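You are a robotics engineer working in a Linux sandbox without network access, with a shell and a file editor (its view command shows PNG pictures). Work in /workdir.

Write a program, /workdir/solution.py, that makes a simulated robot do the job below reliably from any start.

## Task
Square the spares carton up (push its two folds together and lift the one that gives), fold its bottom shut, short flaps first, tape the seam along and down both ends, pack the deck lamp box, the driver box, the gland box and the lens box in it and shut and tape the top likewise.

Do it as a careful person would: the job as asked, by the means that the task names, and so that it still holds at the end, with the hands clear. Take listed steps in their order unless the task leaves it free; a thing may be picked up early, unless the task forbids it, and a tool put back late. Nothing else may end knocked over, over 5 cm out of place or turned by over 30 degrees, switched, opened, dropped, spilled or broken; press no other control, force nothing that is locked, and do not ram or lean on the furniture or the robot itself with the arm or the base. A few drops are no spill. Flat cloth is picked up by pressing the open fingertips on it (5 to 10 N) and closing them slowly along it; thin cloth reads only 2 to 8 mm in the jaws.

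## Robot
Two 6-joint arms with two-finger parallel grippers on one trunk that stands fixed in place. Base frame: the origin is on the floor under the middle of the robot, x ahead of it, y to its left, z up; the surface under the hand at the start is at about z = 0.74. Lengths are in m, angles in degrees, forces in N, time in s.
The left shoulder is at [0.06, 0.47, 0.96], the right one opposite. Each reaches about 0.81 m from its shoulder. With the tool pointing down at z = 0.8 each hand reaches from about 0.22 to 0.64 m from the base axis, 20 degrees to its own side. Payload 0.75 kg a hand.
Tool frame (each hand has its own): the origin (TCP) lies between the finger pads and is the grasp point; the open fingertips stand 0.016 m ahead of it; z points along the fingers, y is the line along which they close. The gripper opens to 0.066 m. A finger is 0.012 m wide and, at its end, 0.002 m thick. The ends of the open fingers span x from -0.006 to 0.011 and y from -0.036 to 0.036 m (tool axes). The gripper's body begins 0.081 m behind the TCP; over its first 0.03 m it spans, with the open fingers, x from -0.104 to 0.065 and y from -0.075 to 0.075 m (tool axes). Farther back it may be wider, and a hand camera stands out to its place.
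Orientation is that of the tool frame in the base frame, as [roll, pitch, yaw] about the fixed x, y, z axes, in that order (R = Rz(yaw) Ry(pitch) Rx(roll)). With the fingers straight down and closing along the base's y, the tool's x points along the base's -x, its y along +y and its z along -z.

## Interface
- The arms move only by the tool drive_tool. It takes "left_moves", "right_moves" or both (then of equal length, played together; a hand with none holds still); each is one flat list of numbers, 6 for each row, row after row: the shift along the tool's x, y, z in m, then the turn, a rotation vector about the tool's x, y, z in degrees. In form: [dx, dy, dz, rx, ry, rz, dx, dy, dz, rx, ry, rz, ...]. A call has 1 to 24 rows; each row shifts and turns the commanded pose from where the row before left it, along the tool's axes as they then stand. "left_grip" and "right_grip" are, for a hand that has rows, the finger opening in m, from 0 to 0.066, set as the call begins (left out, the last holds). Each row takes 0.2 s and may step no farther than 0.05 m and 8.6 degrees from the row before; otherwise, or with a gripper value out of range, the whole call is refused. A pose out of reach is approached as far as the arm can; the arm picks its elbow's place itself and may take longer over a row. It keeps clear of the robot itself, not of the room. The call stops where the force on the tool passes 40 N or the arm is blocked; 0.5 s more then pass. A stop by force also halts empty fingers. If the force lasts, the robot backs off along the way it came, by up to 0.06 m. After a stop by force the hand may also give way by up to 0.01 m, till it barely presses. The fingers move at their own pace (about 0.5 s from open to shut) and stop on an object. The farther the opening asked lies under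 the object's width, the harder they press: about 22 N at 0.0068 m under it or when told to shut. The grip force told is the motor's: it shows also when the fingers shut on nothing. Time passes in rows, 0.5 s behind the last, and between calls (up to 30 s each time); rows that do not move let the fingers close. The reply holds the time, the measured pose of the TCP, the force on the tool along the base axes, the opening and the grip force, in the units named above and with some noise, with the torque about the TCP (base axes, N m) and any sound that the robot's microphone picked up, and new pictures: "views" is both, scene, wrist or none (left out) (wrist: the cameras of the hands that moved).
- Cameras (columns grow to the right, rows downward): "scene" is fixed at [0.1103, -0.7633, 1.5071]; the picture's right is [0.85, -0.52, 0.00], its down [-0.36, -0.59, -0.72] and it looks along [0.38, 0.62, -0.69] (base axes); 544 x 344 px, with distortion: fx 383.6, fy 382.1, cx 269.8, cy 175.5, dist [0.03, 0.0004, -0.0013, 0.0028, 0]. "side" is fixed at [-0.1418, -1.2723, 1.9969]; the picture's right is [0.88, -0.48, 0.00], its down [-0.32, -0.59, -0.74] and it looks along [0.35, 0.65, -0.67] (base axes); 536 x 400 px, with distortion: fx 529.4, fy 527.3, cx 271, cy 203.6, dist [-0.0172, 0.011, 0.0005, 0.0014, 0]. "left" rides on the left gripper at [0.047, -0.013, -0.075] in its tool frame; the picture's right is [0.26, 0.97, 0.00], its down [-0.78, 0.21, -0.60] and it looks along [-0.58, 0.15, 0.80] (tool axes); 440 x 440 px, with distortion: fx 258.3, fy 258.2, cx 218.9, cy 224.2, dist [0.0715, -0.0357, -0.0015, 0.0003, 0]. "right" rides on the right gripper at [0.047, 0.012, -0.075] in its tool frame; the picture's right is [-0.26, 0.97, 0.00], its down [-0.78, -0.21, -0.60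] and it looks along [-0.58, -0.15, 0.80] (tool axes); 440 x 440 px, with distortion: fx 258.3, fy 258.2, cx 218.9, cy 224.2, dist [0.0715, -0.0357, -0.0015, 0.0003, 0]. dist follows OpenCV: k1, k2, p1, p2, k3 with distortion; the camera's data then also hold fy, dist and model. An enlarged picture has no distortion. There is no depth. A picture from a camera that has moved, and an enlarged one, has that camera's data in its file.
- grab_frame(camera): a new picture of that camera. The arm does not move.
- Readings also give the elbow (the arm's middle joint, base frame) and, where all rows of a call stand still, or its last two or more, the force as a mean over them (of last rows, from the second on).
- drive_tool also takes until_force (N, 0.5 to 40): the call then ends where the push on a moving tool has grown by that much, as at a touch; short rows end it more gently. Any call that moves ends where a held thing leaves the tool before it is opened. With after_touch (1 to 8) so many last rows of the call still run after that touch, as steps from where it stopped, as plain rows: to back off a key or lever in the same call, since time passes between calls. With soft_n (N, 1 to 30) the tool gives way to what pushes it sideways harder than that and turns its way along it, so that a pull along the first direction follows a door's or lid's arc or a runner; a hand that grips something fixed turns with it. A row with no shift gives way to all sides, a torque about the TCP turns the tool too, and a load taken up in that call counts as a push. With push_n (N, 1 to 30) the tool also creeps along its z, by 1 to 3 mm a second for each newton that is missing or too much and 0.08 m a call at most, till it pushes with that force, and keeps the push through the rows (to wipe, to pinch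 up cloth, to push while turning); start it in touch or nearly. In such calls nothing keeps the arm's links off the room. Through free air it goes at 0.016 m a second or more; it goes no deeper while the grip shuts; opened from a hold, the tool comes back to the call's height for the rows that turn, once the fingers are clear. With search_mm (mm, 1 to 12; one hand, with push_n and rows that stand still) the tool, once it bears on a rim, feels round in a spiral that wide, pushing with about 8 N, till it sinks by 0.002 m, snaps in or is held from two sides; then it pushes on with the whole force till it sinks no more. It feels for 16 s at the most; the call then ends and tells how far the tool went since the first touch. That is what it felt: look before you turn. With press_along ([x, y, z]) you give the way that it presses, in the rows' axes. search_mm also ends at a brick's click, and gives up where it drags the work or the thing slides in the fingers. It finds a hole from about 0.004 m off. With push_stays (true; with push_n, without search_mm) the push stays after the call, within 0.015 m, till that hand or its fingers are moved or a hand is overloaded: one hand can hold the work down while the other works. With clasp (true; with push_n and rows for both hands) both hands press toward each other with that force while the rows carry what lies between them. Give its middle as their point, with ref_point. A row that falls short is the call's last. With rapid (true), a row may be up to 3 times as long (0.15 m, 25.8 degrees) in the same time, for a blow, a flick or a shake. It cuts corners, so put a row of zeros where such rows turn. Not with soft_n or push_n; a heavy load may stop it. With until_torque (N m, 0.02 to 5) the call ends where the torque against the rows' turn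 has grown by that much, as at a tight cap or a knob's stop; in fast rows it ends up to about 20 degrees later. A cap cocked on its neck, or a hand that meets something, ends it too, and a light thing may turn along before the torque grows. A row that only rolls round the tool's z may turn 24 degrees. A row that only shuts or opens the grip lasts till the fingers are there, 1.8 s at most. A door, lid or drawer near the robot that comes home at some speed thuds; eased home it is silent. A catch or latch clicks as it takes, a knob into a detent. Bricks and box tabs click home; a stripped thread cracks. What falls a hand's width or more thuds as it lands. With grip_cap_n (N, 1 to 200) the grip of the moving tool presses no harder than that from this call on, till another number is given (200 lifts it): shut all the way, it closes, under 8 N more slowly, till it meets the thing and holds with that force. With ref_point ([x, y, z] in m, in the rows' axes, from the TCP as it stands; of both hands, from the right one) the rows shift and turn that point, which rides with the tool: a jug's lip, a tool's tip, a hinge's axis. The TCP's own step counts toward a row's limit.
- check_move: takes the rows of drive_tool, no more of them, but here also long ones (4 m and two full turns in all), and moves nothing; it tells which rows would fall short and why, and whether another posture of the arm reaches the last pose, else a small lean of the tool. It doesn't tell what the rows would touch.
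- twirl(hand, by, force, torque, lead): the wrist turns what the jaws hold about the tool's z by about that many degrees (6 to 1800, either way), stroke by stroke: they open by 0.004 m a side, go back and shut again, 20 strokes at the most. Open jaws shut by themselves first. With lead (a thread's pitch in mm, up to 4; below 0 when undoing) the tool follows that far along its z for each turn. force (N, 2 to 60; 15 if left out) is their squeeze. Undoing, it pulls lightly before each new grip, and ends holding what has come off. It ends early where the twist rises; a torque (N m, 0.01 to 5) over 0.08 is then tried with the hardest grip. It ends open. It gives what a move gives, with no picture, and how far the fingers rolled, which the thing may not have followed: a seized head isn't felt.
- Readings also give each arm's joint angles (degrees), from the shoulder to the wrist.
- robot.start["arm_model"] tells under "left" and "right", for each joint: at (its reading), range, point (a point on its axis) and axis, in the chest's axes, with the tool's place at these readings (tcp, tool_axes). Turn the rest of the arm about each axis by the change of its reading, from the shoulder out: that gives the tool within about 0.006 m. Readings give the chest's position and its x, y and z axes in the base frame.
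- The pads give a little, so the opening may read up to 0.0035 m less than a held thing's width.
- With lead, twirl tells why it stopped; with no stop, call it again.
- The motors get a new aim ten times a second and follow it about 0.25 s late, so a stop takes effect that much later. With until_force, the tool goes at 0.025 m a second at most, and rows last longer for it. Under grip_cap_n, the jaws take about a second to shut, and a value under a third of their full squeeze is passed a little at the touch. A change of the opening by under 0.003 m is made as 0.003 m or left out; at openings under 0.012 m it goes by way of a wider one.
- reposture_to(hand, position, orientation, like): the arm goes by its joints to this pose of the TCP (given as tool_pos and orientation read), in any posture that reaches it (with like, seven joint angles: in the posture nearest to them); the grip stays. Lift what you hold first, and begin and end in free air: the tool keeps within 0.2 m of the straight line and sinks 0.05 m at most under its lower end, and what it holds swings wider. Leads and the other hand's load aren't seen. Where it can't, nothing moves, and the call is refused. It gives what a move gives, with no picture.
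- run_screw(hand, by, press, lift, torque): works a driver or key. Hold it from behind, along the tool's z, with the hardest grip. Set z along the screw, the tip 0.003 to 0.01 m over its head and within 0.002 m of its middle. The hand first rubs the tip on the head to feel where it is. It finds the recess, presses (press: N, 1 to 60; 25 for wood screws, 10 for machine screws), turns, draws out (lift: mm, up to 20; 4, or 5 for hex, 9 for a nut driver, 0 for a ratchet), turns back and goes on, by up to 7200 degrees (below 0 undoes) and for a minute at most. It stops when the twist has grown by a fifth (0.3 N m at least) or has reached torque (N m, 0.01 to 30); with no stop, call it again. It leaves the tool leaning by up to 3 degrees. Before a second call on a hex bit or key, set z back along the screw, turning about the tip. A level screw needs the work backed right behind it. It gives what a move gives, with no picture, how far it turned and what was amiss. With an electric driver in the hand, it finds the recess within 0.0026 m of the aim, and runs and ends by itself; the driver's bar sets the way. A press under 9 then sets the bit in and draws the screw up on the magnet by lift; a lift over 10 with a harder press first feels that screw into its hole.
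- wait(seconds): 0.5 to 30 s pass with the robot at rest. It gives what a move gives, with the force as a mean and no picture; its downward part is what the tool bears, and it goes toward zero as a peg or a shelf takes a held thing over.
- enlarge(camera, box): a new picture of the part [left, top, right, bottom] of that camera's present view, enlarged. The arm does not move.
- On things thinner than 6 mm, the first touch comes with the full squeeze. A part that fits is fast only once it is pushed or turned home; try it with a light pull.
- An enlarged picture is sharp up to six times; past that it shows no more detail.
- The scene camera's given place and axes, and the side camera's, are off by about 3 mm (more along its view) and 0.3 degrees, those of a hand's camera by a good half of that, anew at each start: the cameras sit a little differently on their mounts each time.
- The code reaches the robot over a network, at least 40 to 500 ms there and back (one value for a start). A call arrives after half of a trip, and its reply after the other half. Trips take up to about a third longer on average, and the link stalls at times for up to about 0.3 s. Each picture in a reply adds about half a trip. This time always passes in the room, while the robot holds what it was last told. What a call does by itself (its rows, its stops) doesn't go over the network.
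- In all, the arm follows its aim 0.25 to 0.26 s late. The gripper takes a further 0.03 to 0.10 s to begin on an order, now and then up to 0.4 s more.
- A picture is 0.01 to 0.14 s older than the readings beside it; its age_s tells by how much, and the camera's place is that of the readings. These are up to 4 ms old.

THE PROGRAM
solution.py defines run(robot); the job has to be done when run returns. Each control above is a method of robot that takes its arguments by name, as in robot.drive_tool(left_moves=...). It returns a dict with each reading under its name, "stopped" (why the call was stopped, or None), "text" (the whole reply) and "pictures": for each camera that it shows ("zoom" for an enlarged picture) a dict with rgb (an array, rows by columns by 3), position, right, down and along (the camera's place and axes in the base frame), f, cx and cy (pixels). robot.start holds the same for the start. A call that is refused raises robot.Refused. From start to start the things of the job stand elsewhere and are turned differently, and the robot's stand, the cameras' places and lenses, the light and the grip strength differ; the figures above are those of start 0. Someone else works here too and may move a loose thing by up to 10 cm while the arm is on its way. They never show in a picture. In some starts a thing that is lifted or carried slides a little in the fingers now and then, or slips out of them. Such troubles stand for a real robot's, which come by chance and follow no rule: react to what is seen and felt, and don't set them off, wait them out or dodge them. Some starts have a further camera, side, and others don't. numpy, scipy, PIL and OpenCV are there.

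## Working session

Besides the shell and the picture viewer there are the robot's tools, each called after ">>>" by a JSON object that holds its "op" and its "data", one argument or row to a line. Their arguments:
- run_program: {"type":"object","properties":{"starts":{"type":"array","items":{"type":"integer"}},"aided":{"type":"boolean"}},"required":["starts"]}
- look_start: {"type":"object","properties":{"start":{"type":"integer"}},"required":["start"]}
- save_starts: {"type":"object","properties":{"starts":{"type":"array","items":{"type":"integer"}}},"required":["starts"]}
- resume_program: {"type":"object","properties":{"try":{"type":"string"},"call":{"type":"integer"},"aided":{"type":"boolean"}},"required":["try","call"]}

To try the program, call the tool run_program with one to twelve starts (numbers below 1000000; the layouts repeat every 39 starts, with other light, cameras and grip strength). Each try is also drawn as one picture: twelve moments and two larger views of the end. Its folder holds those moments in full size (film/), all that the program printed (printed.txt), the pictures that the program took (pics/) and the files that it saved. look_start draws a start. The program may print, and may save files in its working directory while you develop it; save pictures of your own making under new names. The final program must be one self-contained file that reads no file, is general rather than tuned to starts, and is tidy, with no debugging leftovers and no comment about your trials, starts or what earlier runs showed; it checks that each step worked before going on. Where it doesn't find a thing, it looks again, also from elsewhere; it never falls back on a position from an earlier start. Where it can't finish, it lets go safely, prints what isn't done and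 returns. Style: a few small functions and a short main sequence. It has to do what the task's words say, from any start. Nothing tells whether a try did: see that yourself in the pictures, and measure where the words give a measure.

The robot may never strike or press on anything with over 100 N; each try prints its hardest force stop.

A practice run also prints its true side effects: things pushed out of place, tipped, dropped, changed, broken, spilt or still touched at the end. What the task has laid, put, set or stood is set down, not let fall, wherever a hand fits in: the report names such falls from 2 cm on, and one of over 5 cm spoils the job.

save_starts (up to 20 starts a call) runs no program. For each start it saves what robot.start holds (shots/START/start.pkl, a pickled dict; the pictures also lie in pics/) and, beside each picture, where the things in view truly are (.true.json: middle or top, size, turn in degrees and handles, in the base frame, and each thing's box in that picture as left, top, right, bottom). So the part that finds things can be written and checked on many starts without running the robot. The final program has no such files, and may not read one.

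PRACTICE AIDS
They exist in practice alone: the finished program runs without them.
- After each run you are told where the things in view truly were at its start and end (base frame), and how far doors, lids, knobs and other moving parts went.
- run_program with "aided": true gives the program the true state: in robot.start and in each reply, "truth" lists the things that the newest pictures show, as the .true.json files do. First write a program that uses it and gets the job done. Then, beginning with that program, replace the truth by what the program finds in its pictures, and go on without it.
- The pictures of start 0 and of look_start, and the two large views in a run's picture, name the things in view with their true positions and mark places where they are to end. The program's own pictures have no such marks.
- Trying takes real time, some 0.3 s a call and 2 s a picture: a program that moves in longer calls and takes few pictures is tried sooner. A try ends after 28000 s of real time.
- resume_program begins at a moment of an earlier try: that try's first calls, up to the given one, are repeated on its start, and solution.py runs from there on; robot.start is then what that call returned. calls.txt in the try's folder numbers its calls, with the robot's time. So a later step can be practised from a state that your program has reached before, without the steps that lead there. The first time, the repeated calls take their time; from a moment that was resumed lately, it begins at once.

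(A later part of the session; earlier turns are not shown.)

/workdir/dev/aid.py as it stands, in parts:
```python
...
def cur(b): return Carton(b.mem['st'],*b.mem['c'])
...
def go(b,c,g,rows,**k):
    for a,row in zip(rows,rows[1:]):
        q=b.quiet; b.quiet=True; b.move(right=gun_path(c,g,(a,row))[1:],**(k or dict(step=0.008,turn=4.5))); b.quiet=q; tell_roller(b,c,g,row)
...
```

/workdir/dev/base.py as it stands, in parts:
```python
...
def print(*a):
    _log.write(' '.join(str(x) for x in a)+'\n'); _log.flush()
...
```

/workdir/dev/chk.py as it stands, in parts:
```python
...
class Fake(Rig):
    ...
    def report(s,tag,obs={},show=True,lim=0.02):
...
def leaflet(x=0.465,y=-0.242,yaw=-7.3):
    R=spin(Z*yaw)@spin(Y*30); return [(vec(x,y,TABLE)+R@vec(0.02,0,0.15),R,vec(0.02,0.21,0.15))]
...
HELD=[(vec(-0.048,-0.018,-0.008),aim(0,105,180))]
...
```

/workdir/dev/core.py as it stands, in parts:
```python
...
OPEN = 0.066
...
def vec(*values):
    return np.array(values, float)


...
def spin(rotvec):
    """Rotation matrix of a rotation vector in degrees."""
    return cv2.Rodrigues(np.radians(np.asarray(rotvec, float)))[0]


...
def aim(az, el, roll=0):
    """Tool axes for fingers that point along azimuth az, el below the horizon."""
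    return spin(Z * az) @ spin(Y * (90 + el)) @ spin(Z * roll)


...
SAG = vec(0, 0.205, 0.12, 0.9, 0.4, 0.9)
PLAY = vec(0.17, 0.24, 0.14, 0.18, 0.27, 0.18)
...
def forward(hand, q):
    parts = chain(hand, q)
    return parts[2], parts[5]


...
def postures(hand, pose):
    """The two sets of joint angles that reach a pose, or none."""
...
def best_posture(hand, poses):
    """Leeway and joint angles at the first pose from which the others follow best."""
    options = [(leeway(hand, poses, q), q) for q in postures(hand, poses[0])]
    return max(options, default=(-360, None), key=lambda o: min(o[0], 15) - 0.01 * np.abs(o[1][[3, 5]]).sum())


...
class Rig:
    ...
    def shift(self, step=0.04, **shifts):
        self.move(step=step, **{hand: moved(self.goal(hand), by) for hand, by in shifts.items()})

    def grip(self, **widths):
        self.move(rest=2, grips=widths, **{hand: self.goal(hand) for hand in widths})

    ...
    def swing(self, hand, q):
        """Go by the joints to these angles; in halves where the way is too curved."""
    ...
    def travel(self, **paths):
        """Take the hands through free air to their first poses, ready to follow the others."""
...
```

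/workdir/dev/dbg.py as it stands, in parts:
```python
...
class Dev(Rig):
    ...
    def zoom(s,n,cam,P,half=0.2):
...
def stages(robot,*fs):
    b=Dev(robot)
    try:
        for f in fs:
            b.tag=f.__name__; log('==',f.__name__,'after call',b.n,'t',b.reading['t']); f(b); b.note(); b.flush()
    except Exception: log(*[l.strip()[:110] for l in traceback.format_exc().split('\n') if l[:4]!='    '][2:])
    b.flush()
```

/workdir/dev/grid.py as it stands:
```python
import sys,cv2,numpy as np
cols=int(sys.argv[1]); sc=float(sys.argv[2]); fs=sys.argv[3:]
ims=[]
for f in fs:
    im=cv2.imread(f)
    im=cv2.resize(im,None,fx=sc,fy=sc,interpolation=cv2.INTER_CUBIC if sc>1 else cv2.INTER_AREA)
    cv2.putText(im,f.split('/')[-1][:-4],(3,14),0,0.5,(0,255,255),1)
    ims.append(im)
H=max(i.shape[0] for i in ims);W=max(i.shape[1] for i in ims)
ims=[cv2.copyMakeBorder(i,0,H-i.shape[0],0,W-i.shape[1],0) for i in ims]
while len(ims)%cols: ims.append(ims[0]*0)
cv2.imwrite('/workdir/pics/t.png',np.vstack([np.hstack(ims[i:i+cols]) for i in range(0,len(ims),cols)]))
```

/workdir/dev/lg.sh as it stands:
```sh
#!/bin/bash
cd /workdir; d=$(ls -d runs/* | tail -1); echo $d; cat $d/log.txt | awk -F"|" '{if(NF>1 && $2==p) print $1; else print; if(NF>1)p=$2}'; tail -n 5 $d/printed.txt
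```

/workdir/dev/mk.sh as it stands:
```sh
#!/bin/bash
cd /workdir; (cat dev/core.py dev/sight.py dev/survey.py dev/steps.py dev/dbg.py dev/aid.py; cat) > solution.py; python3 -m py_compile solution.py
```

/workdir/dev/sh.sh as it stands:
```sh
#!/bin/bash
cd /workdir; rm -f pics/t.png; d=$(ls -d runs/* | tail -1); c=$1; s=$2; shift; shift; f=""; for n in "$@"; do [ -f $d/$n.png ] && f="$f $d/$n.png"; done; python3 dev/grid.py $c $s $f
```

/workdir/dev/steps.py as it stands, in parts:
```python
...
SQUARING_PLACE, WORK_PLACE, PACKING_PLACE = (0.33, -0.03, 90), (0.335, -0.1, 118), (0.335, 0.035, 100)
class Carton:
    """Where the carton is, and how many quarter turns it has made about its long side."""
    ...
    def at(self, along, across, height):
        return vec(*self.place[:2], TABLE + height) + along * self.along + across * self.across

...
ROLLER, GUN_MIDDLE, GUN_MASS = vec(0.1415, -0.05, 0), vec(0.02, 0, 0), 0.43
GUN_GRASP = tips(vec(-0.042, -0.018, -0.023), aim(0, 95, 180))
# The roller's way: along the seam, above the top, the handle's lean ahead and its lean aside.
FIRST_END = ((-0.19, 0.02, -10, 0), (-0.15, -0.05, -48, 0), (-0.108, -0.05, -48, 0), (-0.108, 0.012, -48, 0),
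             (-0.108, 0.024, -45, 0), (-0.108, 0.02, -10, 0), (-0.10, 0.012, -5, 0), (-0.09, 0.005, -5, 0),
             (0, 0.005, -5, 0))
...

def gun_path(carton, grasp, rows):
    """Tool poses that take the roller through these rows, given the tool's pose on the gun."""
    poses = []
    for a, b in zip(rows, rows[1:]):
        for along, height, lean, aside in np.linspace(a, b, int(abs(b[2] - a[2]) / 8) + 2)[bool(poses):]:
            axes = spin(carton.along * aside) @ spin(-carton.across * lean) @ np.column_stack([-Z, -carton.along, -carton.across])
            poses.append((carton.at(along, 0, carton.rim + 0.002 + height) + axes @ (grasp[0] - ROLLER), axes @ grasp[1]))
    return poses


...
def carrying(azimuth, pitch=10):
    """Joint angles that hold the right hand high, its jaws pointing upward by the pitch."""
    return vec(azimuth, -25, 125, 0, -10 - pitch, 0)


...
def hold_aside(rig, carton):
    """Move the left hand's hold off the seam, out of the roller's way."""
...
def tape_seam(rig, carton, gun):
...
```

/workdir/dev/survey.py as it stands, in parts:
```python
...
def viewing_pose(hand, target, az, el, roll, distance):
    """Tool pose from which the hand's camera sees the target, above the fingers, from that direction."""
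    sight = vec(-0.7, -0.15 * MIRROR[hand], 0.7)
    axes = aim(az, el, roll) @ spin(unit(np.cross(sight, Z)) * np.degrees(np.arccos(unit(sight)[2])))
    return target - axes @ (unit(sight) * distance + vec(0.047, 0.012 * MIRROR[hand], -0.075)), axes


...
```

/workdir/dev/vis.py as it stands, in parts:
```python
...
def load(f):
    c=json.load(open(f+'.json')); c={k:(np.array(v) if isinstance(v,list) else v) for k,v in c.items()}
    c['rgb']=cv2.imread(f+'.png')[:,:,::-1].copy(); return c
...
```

```bash
cd /workdir; dev/lg.sh | cut -c1-190
```

```text
runs/069_start24
resumed 0.0000 ../068_start24/hist.pkl call 170
== s_h after call 170 t 274.2
   grip at [-45,-16,-8] el 96 side -0 roll 0 w 22.0 23.5
== s_t after call 183 t 286.8
go 187 (-0.122, -0.05, -48, 0, 4) true [-126,3,-47] -47 tilt -0.9 skew -3.6 wall [-112,0,-53] read [-126,2,-49] -47 el 96 F [-4,3,-8] T -0.29 w22.0
go 190 (-0.116, -0.05, -48, 0, 4) true [-126,5,-51] -46 tilt -1.0 skew -3.3 wall [-112,0,-53] read [-125,3,-50] -47 el 96 F [-4,4,-6] T -0.48 w22.0
   ! #191 heard: rip
go 193 (-0.11, -0.05, -48, 0, 4) true [-127,3,-58] -43 tilt -0.8 skew -4.2 wall [-112,0,-53] read [-121,5,-52] -46 el 97 F [-6,4,-8] T -0.57 w22.4
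go 196 (-0.104, -0.05, -48, 0, 4) true [-128,2,-67] -40 tilt -0.8 skew -4.4 wall [-112,0,-53] read [-116,5,-53] -46 el 97 F [-6,5,-7] T -0.63 w23.2
go 200 (-0.122, -0.05, -48, 0, 0) true [-135,-3,-64] -42 tilt -0.8 skew -2.2 wall [-112,0,-53] read [-123,0,-49] -48 el 97 F [-1,4,-9] T -0.11 w23.2
go 203 (-0.116, -0.05, -48, 0, 0) true [-127,-3,-66] -41 tilt -0.8 skew -2.2 wall [-112,0,-53] read [-116,1,-50] -48 el 97 F [-2,4,-7] T -0.13 w23.2
go 206 (-0.11, -0.05, -48, 0, 0) true [-126,-1,-67] -41 tilt -0.8 skew -1.2 wall [-112,0,-53] read [-115,2,-52] -47 el 97 F [-3,4,-8] T -0.32 w22.8
go 209 (-0.104, -0.05, -48, 0, 0) true [-126,0,-68] -40 tilt -0.7 skew -0.6 wall [-112,0,-53] read [-114,4,-53] -46 el 97 F [-6,4,-9] T -0.65 w23.2
go 213 (-0.122, -0.05, -48, 0, -2) true [-136,-2,-66] -41 tilt -0.8 skew 0.5 wall [-112,0,-53] read [-124,1,-50] -48 el 97 F [-1,3,-8] T -0.13 w23.2
go 216 (-0.116, -0.05, -48, 0, -2) true [-130,-1,-65] -41 tilt -0.9 skew 0.6 wall [-112,0,-53] read [-118,1,-49] -47 el 97 F [-1,4,-9] T -0.08 w23.2
go 219 (-0.11, -0.05, -48, 0, -2) true [-127,-1,-68] -41 tilt -0.9 skew 0.8 wall [-112,0,-53] read [-114,3,-51] -47 el 97 F [-3,4,-8] T -0.25 w23.2
go 222 (-0.104, -0.05, -48, 0, -2) true [-125,-1,-68] -41 tilt -0.8 skew 0.9 wall [-112,0,-53] read [-114,4,-53] -46 el 97 F [-5,4,-7] T -0.48 w23.2
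go 225 (-0.108, -0.04, -48, 0, -2) true [-126,-3,-59] -40 tilt 0.1 skew 0.9 wall [-112,0,-53] read [-113,1,-43] -47 el 97 F [-2,0,-8] T -0.36 w23.2
go 228 (-0.108, -0.03, -48, 0, -2) true [-126,-4,-50] -40 tilt 0.1 skew 0.9 wall [-112,0,-53] read [-113,1,-34] -47 el 98 F [-2,1,-10] T -0.33 w23.2
go 231 (-0.108, -0.02, -48, 0, -2) true [-126,-3,-40] -41 tilt 0.1 skew 1.0 wall [-112,0,-53] read [-113,1,-25] -47 el 97 F [-2,0,-9] T -0.41 w23.2
go 234 (-0.108, -0.01, -48, 0, -2) true [-125,-3,-30] -41 tilt 0.1 skew 1.6 wall [-112,0,-53] read [-113,0,-15] -47 el 97 F [-2,0,-9] T -0.45 w23.2
```

```bash
cd /workdir; python3 - <<'E'
s=open('dev/steps.py').read()
old=s[s.index("FIRST_END = ("):s.index("def gun_path")]
new='''FIRST_END = ((-0.19, 0.02, -10, 0), (-0.15, -0.05, -72, 0), (-0.11, -0.05, -72, 0), (-0.11, -0.025, -72, 0), (-0.11, 0, -72, 0),
             (-0.112, 0.018, -65, 0), (-0.11, 0.016, 0, 0), (-0.1, 0.012, 0, 0), (-0.098, -0.002, 0, 0), (-0.05, -0.002, 0, 0))
SECOND_END = ((-0.05, -0.002, 0, 0), (0.03, -0.002, 0, 0), (0.106, -0.002, 0, 0), (0.106, 0.009, 10, 0), (0.11, 0.009, 65, 0), (0.13, 0.004, 80, 5), (0.132, -0.01, 80, 10),
              (0.116, -0.01, 80, 10), (0.106, -0.01, 80, 10), (0.096, -0.01, 80, 10), (0.086, -0.01, 80, 10), (0.078, -0.01, 80, 10),
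              (0.14, -0.02, 65, 10), (0.2, 0.01, 45, 0))


'''
s=s.replace(old,new); open('dev/steps.py','w').write(s)
E
cat > /tmp/c5.py <<'E'
exec(open('/workdir/dev/chk.py').read())
b=Fake()
for st in (1,3):
  for el in (88,96,104):
    B=Carton(st,*WORK_PLACE); HELD[0]=(vec(-0.047,-0.018,-0.009),aim(0,el,180)); b.gun=GUN_GRASP
    try: tape_seam(b,B,(vec(0.44,-0.6,0.769),spin(Z*15)))
    except Failed as e: print(e,b.k)
    print(best_posture('right',gun_path(B,HELD[0],FIRST_END))[0],best_posture('right',gun_path(B,HELD[0],SECOND_END))[0])
    b.notes=[]; b.report('%d el%d'%(st,el),dict(leaf=leaflet()))
E
python3 /tmp/c5.py
dev/mk.sh <<'E'
def s_t(b):
    b.quiet=True; c=cur(b); g=b.mem['grip']
    go(b,c,g,((-0.15,-0.05,-48,0),)+FIRST_END[1:]); hold_aside(b,c); go(b,c,g,SECOND_END)
    b.shift(right=Z * 0.06); b.swing("right", carrying(b.arms["right"].q[0] - 10)); b.swing("right", carrying(0)); b.shift(left=Z * 0.1); b.grip(left=OPEN)
    p=c.at(0.1,0,c.rim-0.02); b.travel(left=[viewing_pose('left',p,c.az+180,35,0,0.3)]); b.zoom('a','left',p,0.14); b.zoom('b','scene',c.at(-0.05,0,0.15),0.16)
def run(robot): stages(robot,s_t)
E
```

```text
19.97635981097787 15.079715750807807
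1 el88     t96 l reach 18@20; r joint 15@16; r reach 6@17; Rtip-table 5@25; Rtip-leaf 13@12; gun-table -16@23; gun-leaf -12@12
20.084257716660346 20.895135337997054
1 el96     t94 l reach 18@20; Rtip-table 5@2; Rtip-leaf 13@12; gun-table 8@23; gun-leaf -12@12
15.797192867600756 24.33105410002611
1 el104    t94 l reach 18@1; r joint 16@13; Rtip-table 5@2; Rtip-leaf 13@12; gun-table 1@23; gun-leaf -12@12
14.416414248566696 7.995487707969218
3 el88     t94 l joint 18@15; l reach 18@1; r joint 8@16; Rtip-table 5@2; Rtip-leaf -20@13; Rhand-table 5@12; Rhand-platform 3@16; Rhand-leaf -8@12; gun-table -21@12; gun-leaf -20@13
9.03909924042425 13.26276918557437
3 el96     t94 l joint 18@15; r joint 9@13; Rtip-table 5@2; Rtip-leaf -20@12; Rhand-table 1@13; Rhand-platform 1@16; Rhand-leaf -4@12; gun-table -21@13; gun-leaf -20@13
4.929232538383317 16.880507231984907
3 el104    t94 l joint 18@15; r joint 5@13; Rtip-table 5@2; Rtip-leaf -20@13; Rhand-table -4@12; Rhand-platform -2@16; Rhand-leaf -0@12; gun-table -21@13; gun-leaf -20@13
```

>>> {"op": "resume_program", "data": {
  "try": "069_start24",
  "call": 183,
  "aided": true
}}

```text
start 24: the program ran to its end; ended at 356 s after 81 calls; force stops 0; side effects: wj gun is still touched; picture: runs/070_start24/film.png
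truly, at the start (base frame, m): spares carton middle [0.458, -0.149, 0.742], turned -87.0 degrees; deck lamp box middle [0.38, 0.061, 0.761], turned -162.0 degrees; spares carton inside top [0.413, -0.152, 0.818], turned -87.0 degrees; driver box middle [0.463, 0.025, 0.755], turned -79.0 degrees; gland box middle [0.562, 0.067, 0.756], turned -96.0 degrees; lens box middle [0.618, 0.202, 0.753], turned 140.0 degrees; spares carton back bottom flap middle [0.377, -0.304, 0.751], turned to 0.0 degrees (shut 90.0, open 0.0); spares carton front bottom flap middle [0.369, -0.154, 0.742], turned to 0.0 degrees (shut 90.0, open 0.0); spares carton left bottom flap middle [0.371, -0.119, 0.748], turned to 0.0 degrees (shut 90.0, open 0.0); spares carton right bottom flap middle [0.383, -0.339, 0.744], turned to -0.0 degrees (shut 90.0, open 0.0); spares carton back wall middle [0.466, -0.299, 0.751], turned to 178.0 degrees (shut 90.0, open 0.0); spares carton left wall middle [0.456, -0.114, 0.748], turned to 2.0 degrees (shut 90.0, open 0.0); spares carton right wall middle [0.468, -0.334, 0.744], turned to 2.0 degrees (shut 90.0, open 0.0); spares carton back top flap middle [0.554, -0.294, 0.751], turned to 0.0 degrees (shut 90.0, open 0.0); spares carton front top flap middle [0.546, -0.144, 0.742], turned to 0.0 degrees (shut 90.0, open 0.0); spares carton left top flap middle [0.54, -0.109, 0.748], turned to 0.0 degrees (shut 90.0, open 0.0)
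truly, at the end (base frame, m): spares carton middle [0.267, -0.136, 0.866], turned -59.0 degrees; deck lamp box middle [0.436, 0.282, 0.761], turned -180.0 degrees; spares carton inside top [0.333, -0.096, 0.911], turned -59.0 degrees; driver box middle [0.516, 0.285, 0.755], turned -89.0 degrees; gland box middle [0.357, 0.28, 0.756], turned -180.0 degrees; lens box middle [0.276, 0.28, 0.753], turned 90.0 degrees; red tape gun middle [0.475, -0.487, 1.193], turned 20.0 degrees; spares carton left wall middle [0.276, -0.001, 0.866], turned to 89.3 degrees (shut 90.0, open 0.0); spares carton left bottom flap middle [0.295, -0.034, 0.913], turned to 90.0 degrees (shut 90.0, open 0.0); spares carton left top flap middle [0.276, -0.001, 0.782], turned to -0.0 degrees (shut 90.0, open 0.0); spares carton front bottom flap middle [0.3, -0.116, 0.917], turned to 90.2 degrees (shut 90.0, open 0.0); spares carton back bottom flap middle [0.367, -0.078, 0.917], turned to 90.3 degrees (shut 90.0, open 0.0); spares carton back wall middle [0.4, -0.058, 0.866], turned to 90.7 degrees (shut 90.0, open 0.0); spares carton back top flap middle [0.399, -0.058, 0.778], turned to 1.0 degrees (shut 90.0, open 0.0); spares carton right bottom flap middle [0.371, -0.16, 0.913], turned to 90.0 degrees (shut 90.0, open 0.0); spares carton front top flap middle [0.267, -0.135, 0.778], turned to 0.3 degrees (shut 90.0, open 0.0)
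truly, parts that move: spares carton back bottom flap turns from 90 (shut) to 0 (open) degrees: 0 at the start, 0 to 90.3 on the way, 90.3 at the end; spares carton front bottom flap turns from 90 (shut) to 0 (open) degrees: 0 at the start, 0 to 90.3 on the way, 90.2 at the end; spares carton left bottom flap turns from 90 (shut) to 0 (open) degrees: 0 at the start, 0 to 90 on the way, 90 at the end; spares carton right bottom flap turns from 90 (shut) to 0 (open) degrees: -0 at the start, -0 to 90 on the way, 90 at the end; spares carton back wall turns from 90 (shut) to 0 (open) degrees: 178 at the start, 90.2 to 178 on the way, 90.7 at the end; spares carton left wall turns from 90 (shut) to 0 (open) degrees: 2 at the start, 2 to 89.8 on the way, 89.3 at the end; spares carton right wall turns from 90 (shut) to 0 (open) degrees: 2 at the start, 2 to 89.8 on the way, 89.3 at the end; spares carton back top flap turns from 90 (shut) to 0 (open) degrees: 0 at the start, 0 to 1.8 on the way, 1 at the end
```

```bash
cd /workdir; dev/lg.sh | sed 's/wall \[[^]]*\] //' | cut -c1-190; dev/sh.sh 2 1.2 a b
```

```text
runs/070_start24
resumed 0.0005 ../069_start24/hist.pkl call 180
== s_t after call 180 t 282.5
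go 184 (-0.15, -0.05, -72, 0) true [-150,2,-56] -71 tilt 0.0 skew 0.5 read [-150,-2,-55] -71 el 96 F [1,-2,0] T -0.27 w22.0
   ! #185 heard: rip
go 187 (-0.11, -0.05, -72, 0) true [-118,3,-52] -71 tilt -1.0 skew 0.3 read [-117,4,-51] -71 el 97 F [-5,4,-9] T -0.30 w22.0
   ! #188 heard: rip
go 190 (-0.11, -0.025, -72, 0) true [-117,2,-31] -70 tilt 0.1 skew 0.3 read [-116,4,-29] -71 el 97 F [-5,3,-10] T -0.46 w22.0
go 193 (-0.11, 0, -72, 0) true [-116,2,-4] -71 tilt -0.9 skew 0.3 read [-115,3,-1] -72 el 97 F [-5,3,-10] T -0.24 w22.0
go 196 (-0.112, 0.018, -65, 0) true [-113,-2,13] -64 tilt 0.0 skew -0.4 read [-112,-1,16] -65 el 97 F [0,2,-9] T -0.19 w22.0
go 200 (-0.11, 0.016, 0, 0) true [-114,-3,15] 1 tilt 1.1 skew 0.1 read [-110,0,14] -0 el 97 F [0,-1,-9] T 0.11 w22.0
go 203 (-0.1, 0.012, 0, 0) true [-102,0,15] -0 tilt 0.0 skew 0.1 read [-100,0,13] -0 el 97 F [-3,-4,-4] T 0.05 w22.0
   ! #204 heard: rip
go 206 (-0.098, -0.002, 0, 0) true [-103,3,11] 0 tilt -0.8 skew 0.8 read [-100,5,9] 0 el 97 F [-3,1,6] T -0.06 w22.0
   ! #207 heard: rip
go 209 (-0.05, -0.002, 0, 0) true [-54,0,11] -0 tilt 0.0 skew 0.1 read [-49,4,8] -1 el 98 F [-4,-3,3] T 0.13 w22.0
   ! #212 heard: rip, rip
go 214 (0.03, -0.002, 0, 0) true [27,-1,11] -0 tilt 0.2 skew 0.8 read [30,4,7] -0 el 98 F [-5,-3,2] T 0.15 w22.0
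   ! #215 heard: rip, rip
go 217 (0.106, -0.002, 0, 0) true [102,-1,11] -0 tilt 0.8 skew -0.3 read [107,4,6] -1 el 98 F [-5,-3,2] T 0.15 w22.0
go 220 (0.106, 0.009, 10, 0) true [104,-5,12] 10 tilt 1.9 skew -0.8 read [109,1,6] 10 el 98 F [-5,-3,-4] T 0.14 w22.0
go 224 (0.11, 0.009, 65, 0) true [110,-4,13] 64 tilt 1.1 skew 1.4 read [110,0,6] 64 el 98 F [-7,-4,-4] T 0.28 w22.0
go 227 (0.13, 0.004, 80, 5) true [132,-2,5] 79 tilt 6.0 skew 1.2 read [131,2,-2] 79 el 98 F [-9,-5,-2] T 0.28 w22.0
go 230 (0.132, -0.01, 80, 10) true [134,-5,-7] 80 tilt 10.9 skew 1.6 read [133,0,-15] 80 el 98 F [-9,-5,-2] T 0.31 w22.0
   ! #231 heard: rip
go 233 (0.116, -0.01, 80, 10) true [134,-9,-17] 74 tilt 10.0 skew 0.4 read [127,-3,-12] 78 el 98 F [14,4,-6] T 0.64 w22.8
   ! #234 heard: rip
go 236 (0.106, -0.01, 80, 10) true [133,-12,-29] 70 tilt 10.0 skew 0.5 read [118,-4,-13] 78 el 98 F [14,4,-6] T 0.75 w24.0
   ! #237 heard: rip
go 239 (0.096, -0.01, 80, 10) true [134,-14,-44] 64 tilt 10.0 skew 0.4 read [109,-4,-14] 77 el 98 F [14,4,-6] T 0.84 w25.2
go 242 (0.086, -0.01, 80, 10) true [125,-13,-44] 64 tilt 10.0 skew -0.2 read [99,-4,-14] 77 el 97 F [14,2,-6] T 0.91 w25.6
go 245 (0.078, -0.01, 80, 10) true [122,-12,-51] 61 tilt 10.1 skew -0.4 read [91,-4,-15] 77 el 97 F [13,3,-6] T 0.93 w26.4
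go 248 (0.14, -0.02, 65, 10) true [178,-4,-52] 49 tilt 10.9 skew -1.1 read [139,1,-23] 65 el 96 F [-10,-4,-3] T 0.25 w26.4
   ! #249 heard: snap
go 251 (0.2, 0.01, 45, 0) true [247,4,-2] 28 tilt -0.0 skew -0.8 read [201,0,11] 45 el 96 F [1,0,-7] T 0.21 w26.4
```

View /workdir/pics/t.png

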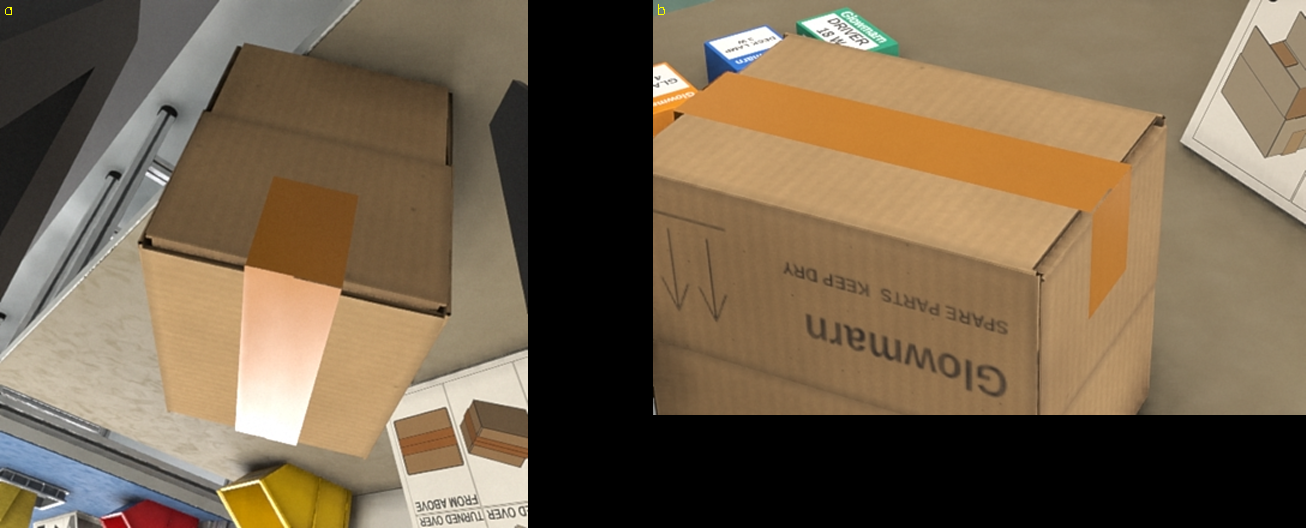

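```bash
cd /workdir; grep "^go" runs/070_start24/log.txt | sed 's/tilt.*wall/wall/; s/read.*//' | sed -n '2,5p;12,19p'; python3 - <<'E'
import pickle,numpy as np
H=pickle.load(open('/workdir/runs/070_start24/hist.pkl','rb'))
for e in H:
    if e['n'] in (184,187,190,193,230,233,236,239,242,245,248): print(e['n'],[ (k[:2],e['T'][k]['centre']) for k in ('left wall','right wall','spares carton')],e['T']['spares carton']['yaw'],e['T']['red tape gun']['centre'],e['T']['red tape gun']['yaw'],e['T']['red tape gun']['tilt'],e['T']['red tape gun']['handles'])
print(H[-1]['T']['red tape gun'])
E
```

```text
go 187 (-0.11, -0.05, -72, 0) true [-118,3,-52] -71 wall [-104,0,-53] 
go 190 (-0.11, -0.025, -72, 0) true [-117,2,-31] -70 wall [-103,0,-52] 
go 193 (-0.11, 0, -72, 0) true [-116,2,-4] -71 wall [-103,0,-52] 
go 196 (-0.112, 0.018, -65, 0) true [-113,-2,13] -64 wall [-103,0,-53] 
go 220 (0.106, 0.009, 10, 0) true [104,-5,12] 10 wall [-103,0,-53] 
go 224 (0.11, 0.009, 65, 0) true [110,-4,13] 64 wall [-103,0,-53] 
go 227 (0.13, 0.004, 80, 5) true [132,-2,5] 79 wall [-103,0,-53] 
go 230 (0.132, -0.01, 80, 10) true [134,-5,-7] 80 wall [-103,0,-53] 
go 233 (0.116, -0.01, 80, 10) true [134,-9,-17] 74 wall [-103,0,-53] 
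go 236 (0.106, -0.01, 80, 10) true [133,-12,-29] 70 wall [-103,0,-53] 
go 239 (0.096, -0.01, 80, 10) true [134,-14,-44] 64 wall [-103,0,-53] 
go 242 (0.086, -0.01, 80, 10) true [125,-13,-44] 64 wall [-110,3,-53] 
184 [('le', [0.279, 0.003, 0.866]), ('ri', [0.386, -0.194, 0.866]), ('sp', [0.264, -0.132, 0.866])] -62.0 [0.476, -0.359, 0.863] 118.0 90 [[0.515, -0.432, 0.91]]
187 [('le', [0.275, 0.009, 0.866]), ('ri', [0.382, -0.187, 0.866]), ('sp', [0.26, -0.125, 0.866])] -61.0 [0.462, -0.33, 0.867] 118.0 91 [[0.5, -0.403, 0.914]]
190 [('le', [0.274, 0.01, 0.866]), ('ri', [0.382, -0.186, 0.867]), ('sp', [0.26, -0.125, 0.866])] -61.0 [0.461, -0.33, 0.89] 118.0 90 [[0.5, -0.402, 0.938]]
193 [('le', [0.274, 0.01, 0.866]), ('ri', [0.382, -0.186, 0.867]), ('sp', [0.26, -0.124, 0.867])] -61.0 [0.461, -0.329, 0.915] 118.0 91 [[0.499, -0.402, 0.962]]
230 [('le', [0.274, 0.01, 0.866]), ('ri', [0.382, -0.186, 0.866]), ('sp', [0.26, -0.125, 0.866])] -61.0 [0.218, 0.143, 0.985] -65.0 79 [[0.175, 0.228, 0.985]]
233 [('le', [0.274, 0.01, 0.866]), ('ri', [0.382, -0.186, 0.866]), ('sp', [0.26, -0.125, 0.866])] -61.0 [0.217, 0.133, 0.988] -65.0 80 [[0.174, 0.217, 0.998]]
236 [('le', [0.274, 0.01, 0.866]), ('ri', [0.382, -0.186, 0.866]), ('sp', [0.26, -0.125, 0.866])] -61.0 [0.219, 0.125, 0.985] -66.0 80 [[0.178, 0.208, 1.002]]
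239 [('le', [0.274, 0.009, 0.866]), ('ri', [0.382, -0.186, 0.866]), ('sp', [0.26, -0.125, 0.866])] -61.0 [0.223, 0.117, 0.981] -67.0 80 [[0.184, 0.199, 1.007]]
242 [('le', [0.275, 0.002, 0.866]), ('ri', [0.388, -0.191, 0.866]), ('sp', [0.265, -0.133, 0.866])] -60.0 [0.228, 0.108, 0.982] -66.0 80 [[0.189, 0.19, 1.009]]
245 [('le', [0.276, -0.001, 0.866]), ('ri', [0.391, -0.193, 0.866]), ('sp', [0.267, -0.135, 0.866])] -59.0 [0.233, 0.102, 0.979] -67.0 80 [[0.194, 0.183, 1.01]]
248 [('le', [0.276, -0.001, 0.866]), ('ri', [0.391, -0.193, 0.866]), ('sp', [0.267, -0.135, 0.866])] -59.0 [0.23, 0.134, 0.996] -70.0 79 [[0.198, 0.209, 1.045]]
{'name': 'red tape gun', 'centre': [0.475, -0.487, 1.193], 'size': [0.307, 0.125, 0.058], 'yaw': 20.0, 'tilt': 96, 'foot_top_z': [1.035, 1.351], 'handles': [[0.466, -0.473, 1.287]]}
```

```bash
cd /workdir; cat > /tmp/c6.py <<'E'
exec(open('/workdir/dev/chk.py').read())
g=(vec(-0.047,-0.018,-0.009),aim(0,96,180)); S=SAG.copy(); S[0]=0.205
for st in (1,3):
  c=Carton(st,*WORK_PLACE)
  for row,d in (((-0.126,-0.05,-48,0),c.along),((-0.126,-0.05,-62,0),c.along),((-0.126,-0.05,-72,0),c.along),((-0.126,-0.01,-72,0),c.along),((-0.09,0.01,0,0),Z),((0.1,0.01,0,0),Z),((0.126,-0.01,80,10),c.along)):
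    p=gun_path(c,g,(row,row))[0]; q=[q for q in postures('right',p) if q[4]<0][0]
    r=lambda q:(lambda p,R:p+R@g[1].T@(ROLLER-g[0]))(*forward('right',q))
    J=np.array([(r(q+e*0.01)-r(q))@d/np.radians(0.01) for e in np.eye(6)])
    print(st,row,q.round(),'mm/N %.2f'%(1e3*(J*J*np.radians(S)).sum()),'play mm %.1f'%(1e3*np.abs(J)@np.radians(PLAY)),J)
E
python3 /tmp/c6.py
```

```text
1 (-0.126, -0.05, -48, 0) [ 10.  14. 145. -14. -73.  53.] mm/N 1.15 play mm 2.5 [ 0.417  0.028  0.115 -0.146 -0.01   0.101]
1 (-0.126, -0.05, -62, 0) [  6.  24. 143. -17. -80.  66.] mm/N 1.19 play mm 2.5 [ 0.417  0.034  0.128 -0.173 -0.008  0.059]
1 (-0.126, -0.05, -72, 0) [  5.  31. 141. -18. -84.  75.] mm/N 1.21 play mm 2.4 [ 0.417  0.036  0.126 -0.185 -0.006  0.027]
1 (-0.126, -0.01, -72, 0) [  5.  21. 143. -18. -76.  77.] mm/N 1.16 play mm 2.3 [ 0.417  0.02   0.122 -0.177 -0.014  0.027]
1 (-0.09, 0.01, 0, 0) [ 46. -13. 137.  27. -44. -22.] mm/N 1.30 play mm 3.9 [ 0.    -0.429 -0.438 -0.024 -0.177  0.032]
1 (0.1, 0.01, 0, 0) [ 77.   6. 115.  61. -60. -49.] mm/N 1.53 play mm 4.1 [ 0.    -0.497 -0.404 -0.106 -0.128  0.032]
1 (0.126, -0.01, 80, 10) [  92.   48.   65.   86.  -57. -148.] mm/N 0.98 play mm 3.0 [ 0.416 -0.046 -0.186 -0.03   0.172  0.064]
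3 (-0.126, -0.05, -48, 0) [ 10.  32. 142. -14. -89.  49.] mm/N 1.33 play mm 2.6 [ 0.417  0.051  0.121 -0.181  0.003  0.101]
3 (-0.126, -0.05, -62, 0) [  6.  41. 138. -17. -93.  62.] mm/N 1.29 play mm 2.6 [ 0.417  0.062  0.131 -0.189  0.004  0.059]
3 (-0.126, -0.05, -72, 0) [  5.  48. 135. -18. -95.  71.] mm/N 1.25 play mm 2.5 [ 0.417  0.065  0.127 -0.19   0.005  0.027]
3 (-0.126, -0.01, -72, 0) [  5.  39. 139. -18. -90.  73.] mm/N 1.23 play mm 2.4 [ 0.417  0.049  0.127 -0.189 -0.     0.027]
3 (-0.09, 0.01, 0, 0) [ 46.  -1. 143.  21. -61. -13.] mm/N 1.21 play mm 3.7 [ 0.    -0.429 -0.373 -0.018 -0.186  0.032]
3 (0.1, 0.01, 0, 0) [ 77.  15. 120.  55. -67. -36.] mm/N 1.46 play mm 4.1 [ 0.    -0.497 -0.361 -0.088 -0.156  0.032]
3 (0.126, -0.01, 80, 10) [  92.   56.   65.   81.  -58. -138.] mm/N 1.05 play mm 3.4 [ 0.416 -0.112 -0.22  -0.054  0.157  0.064]
```

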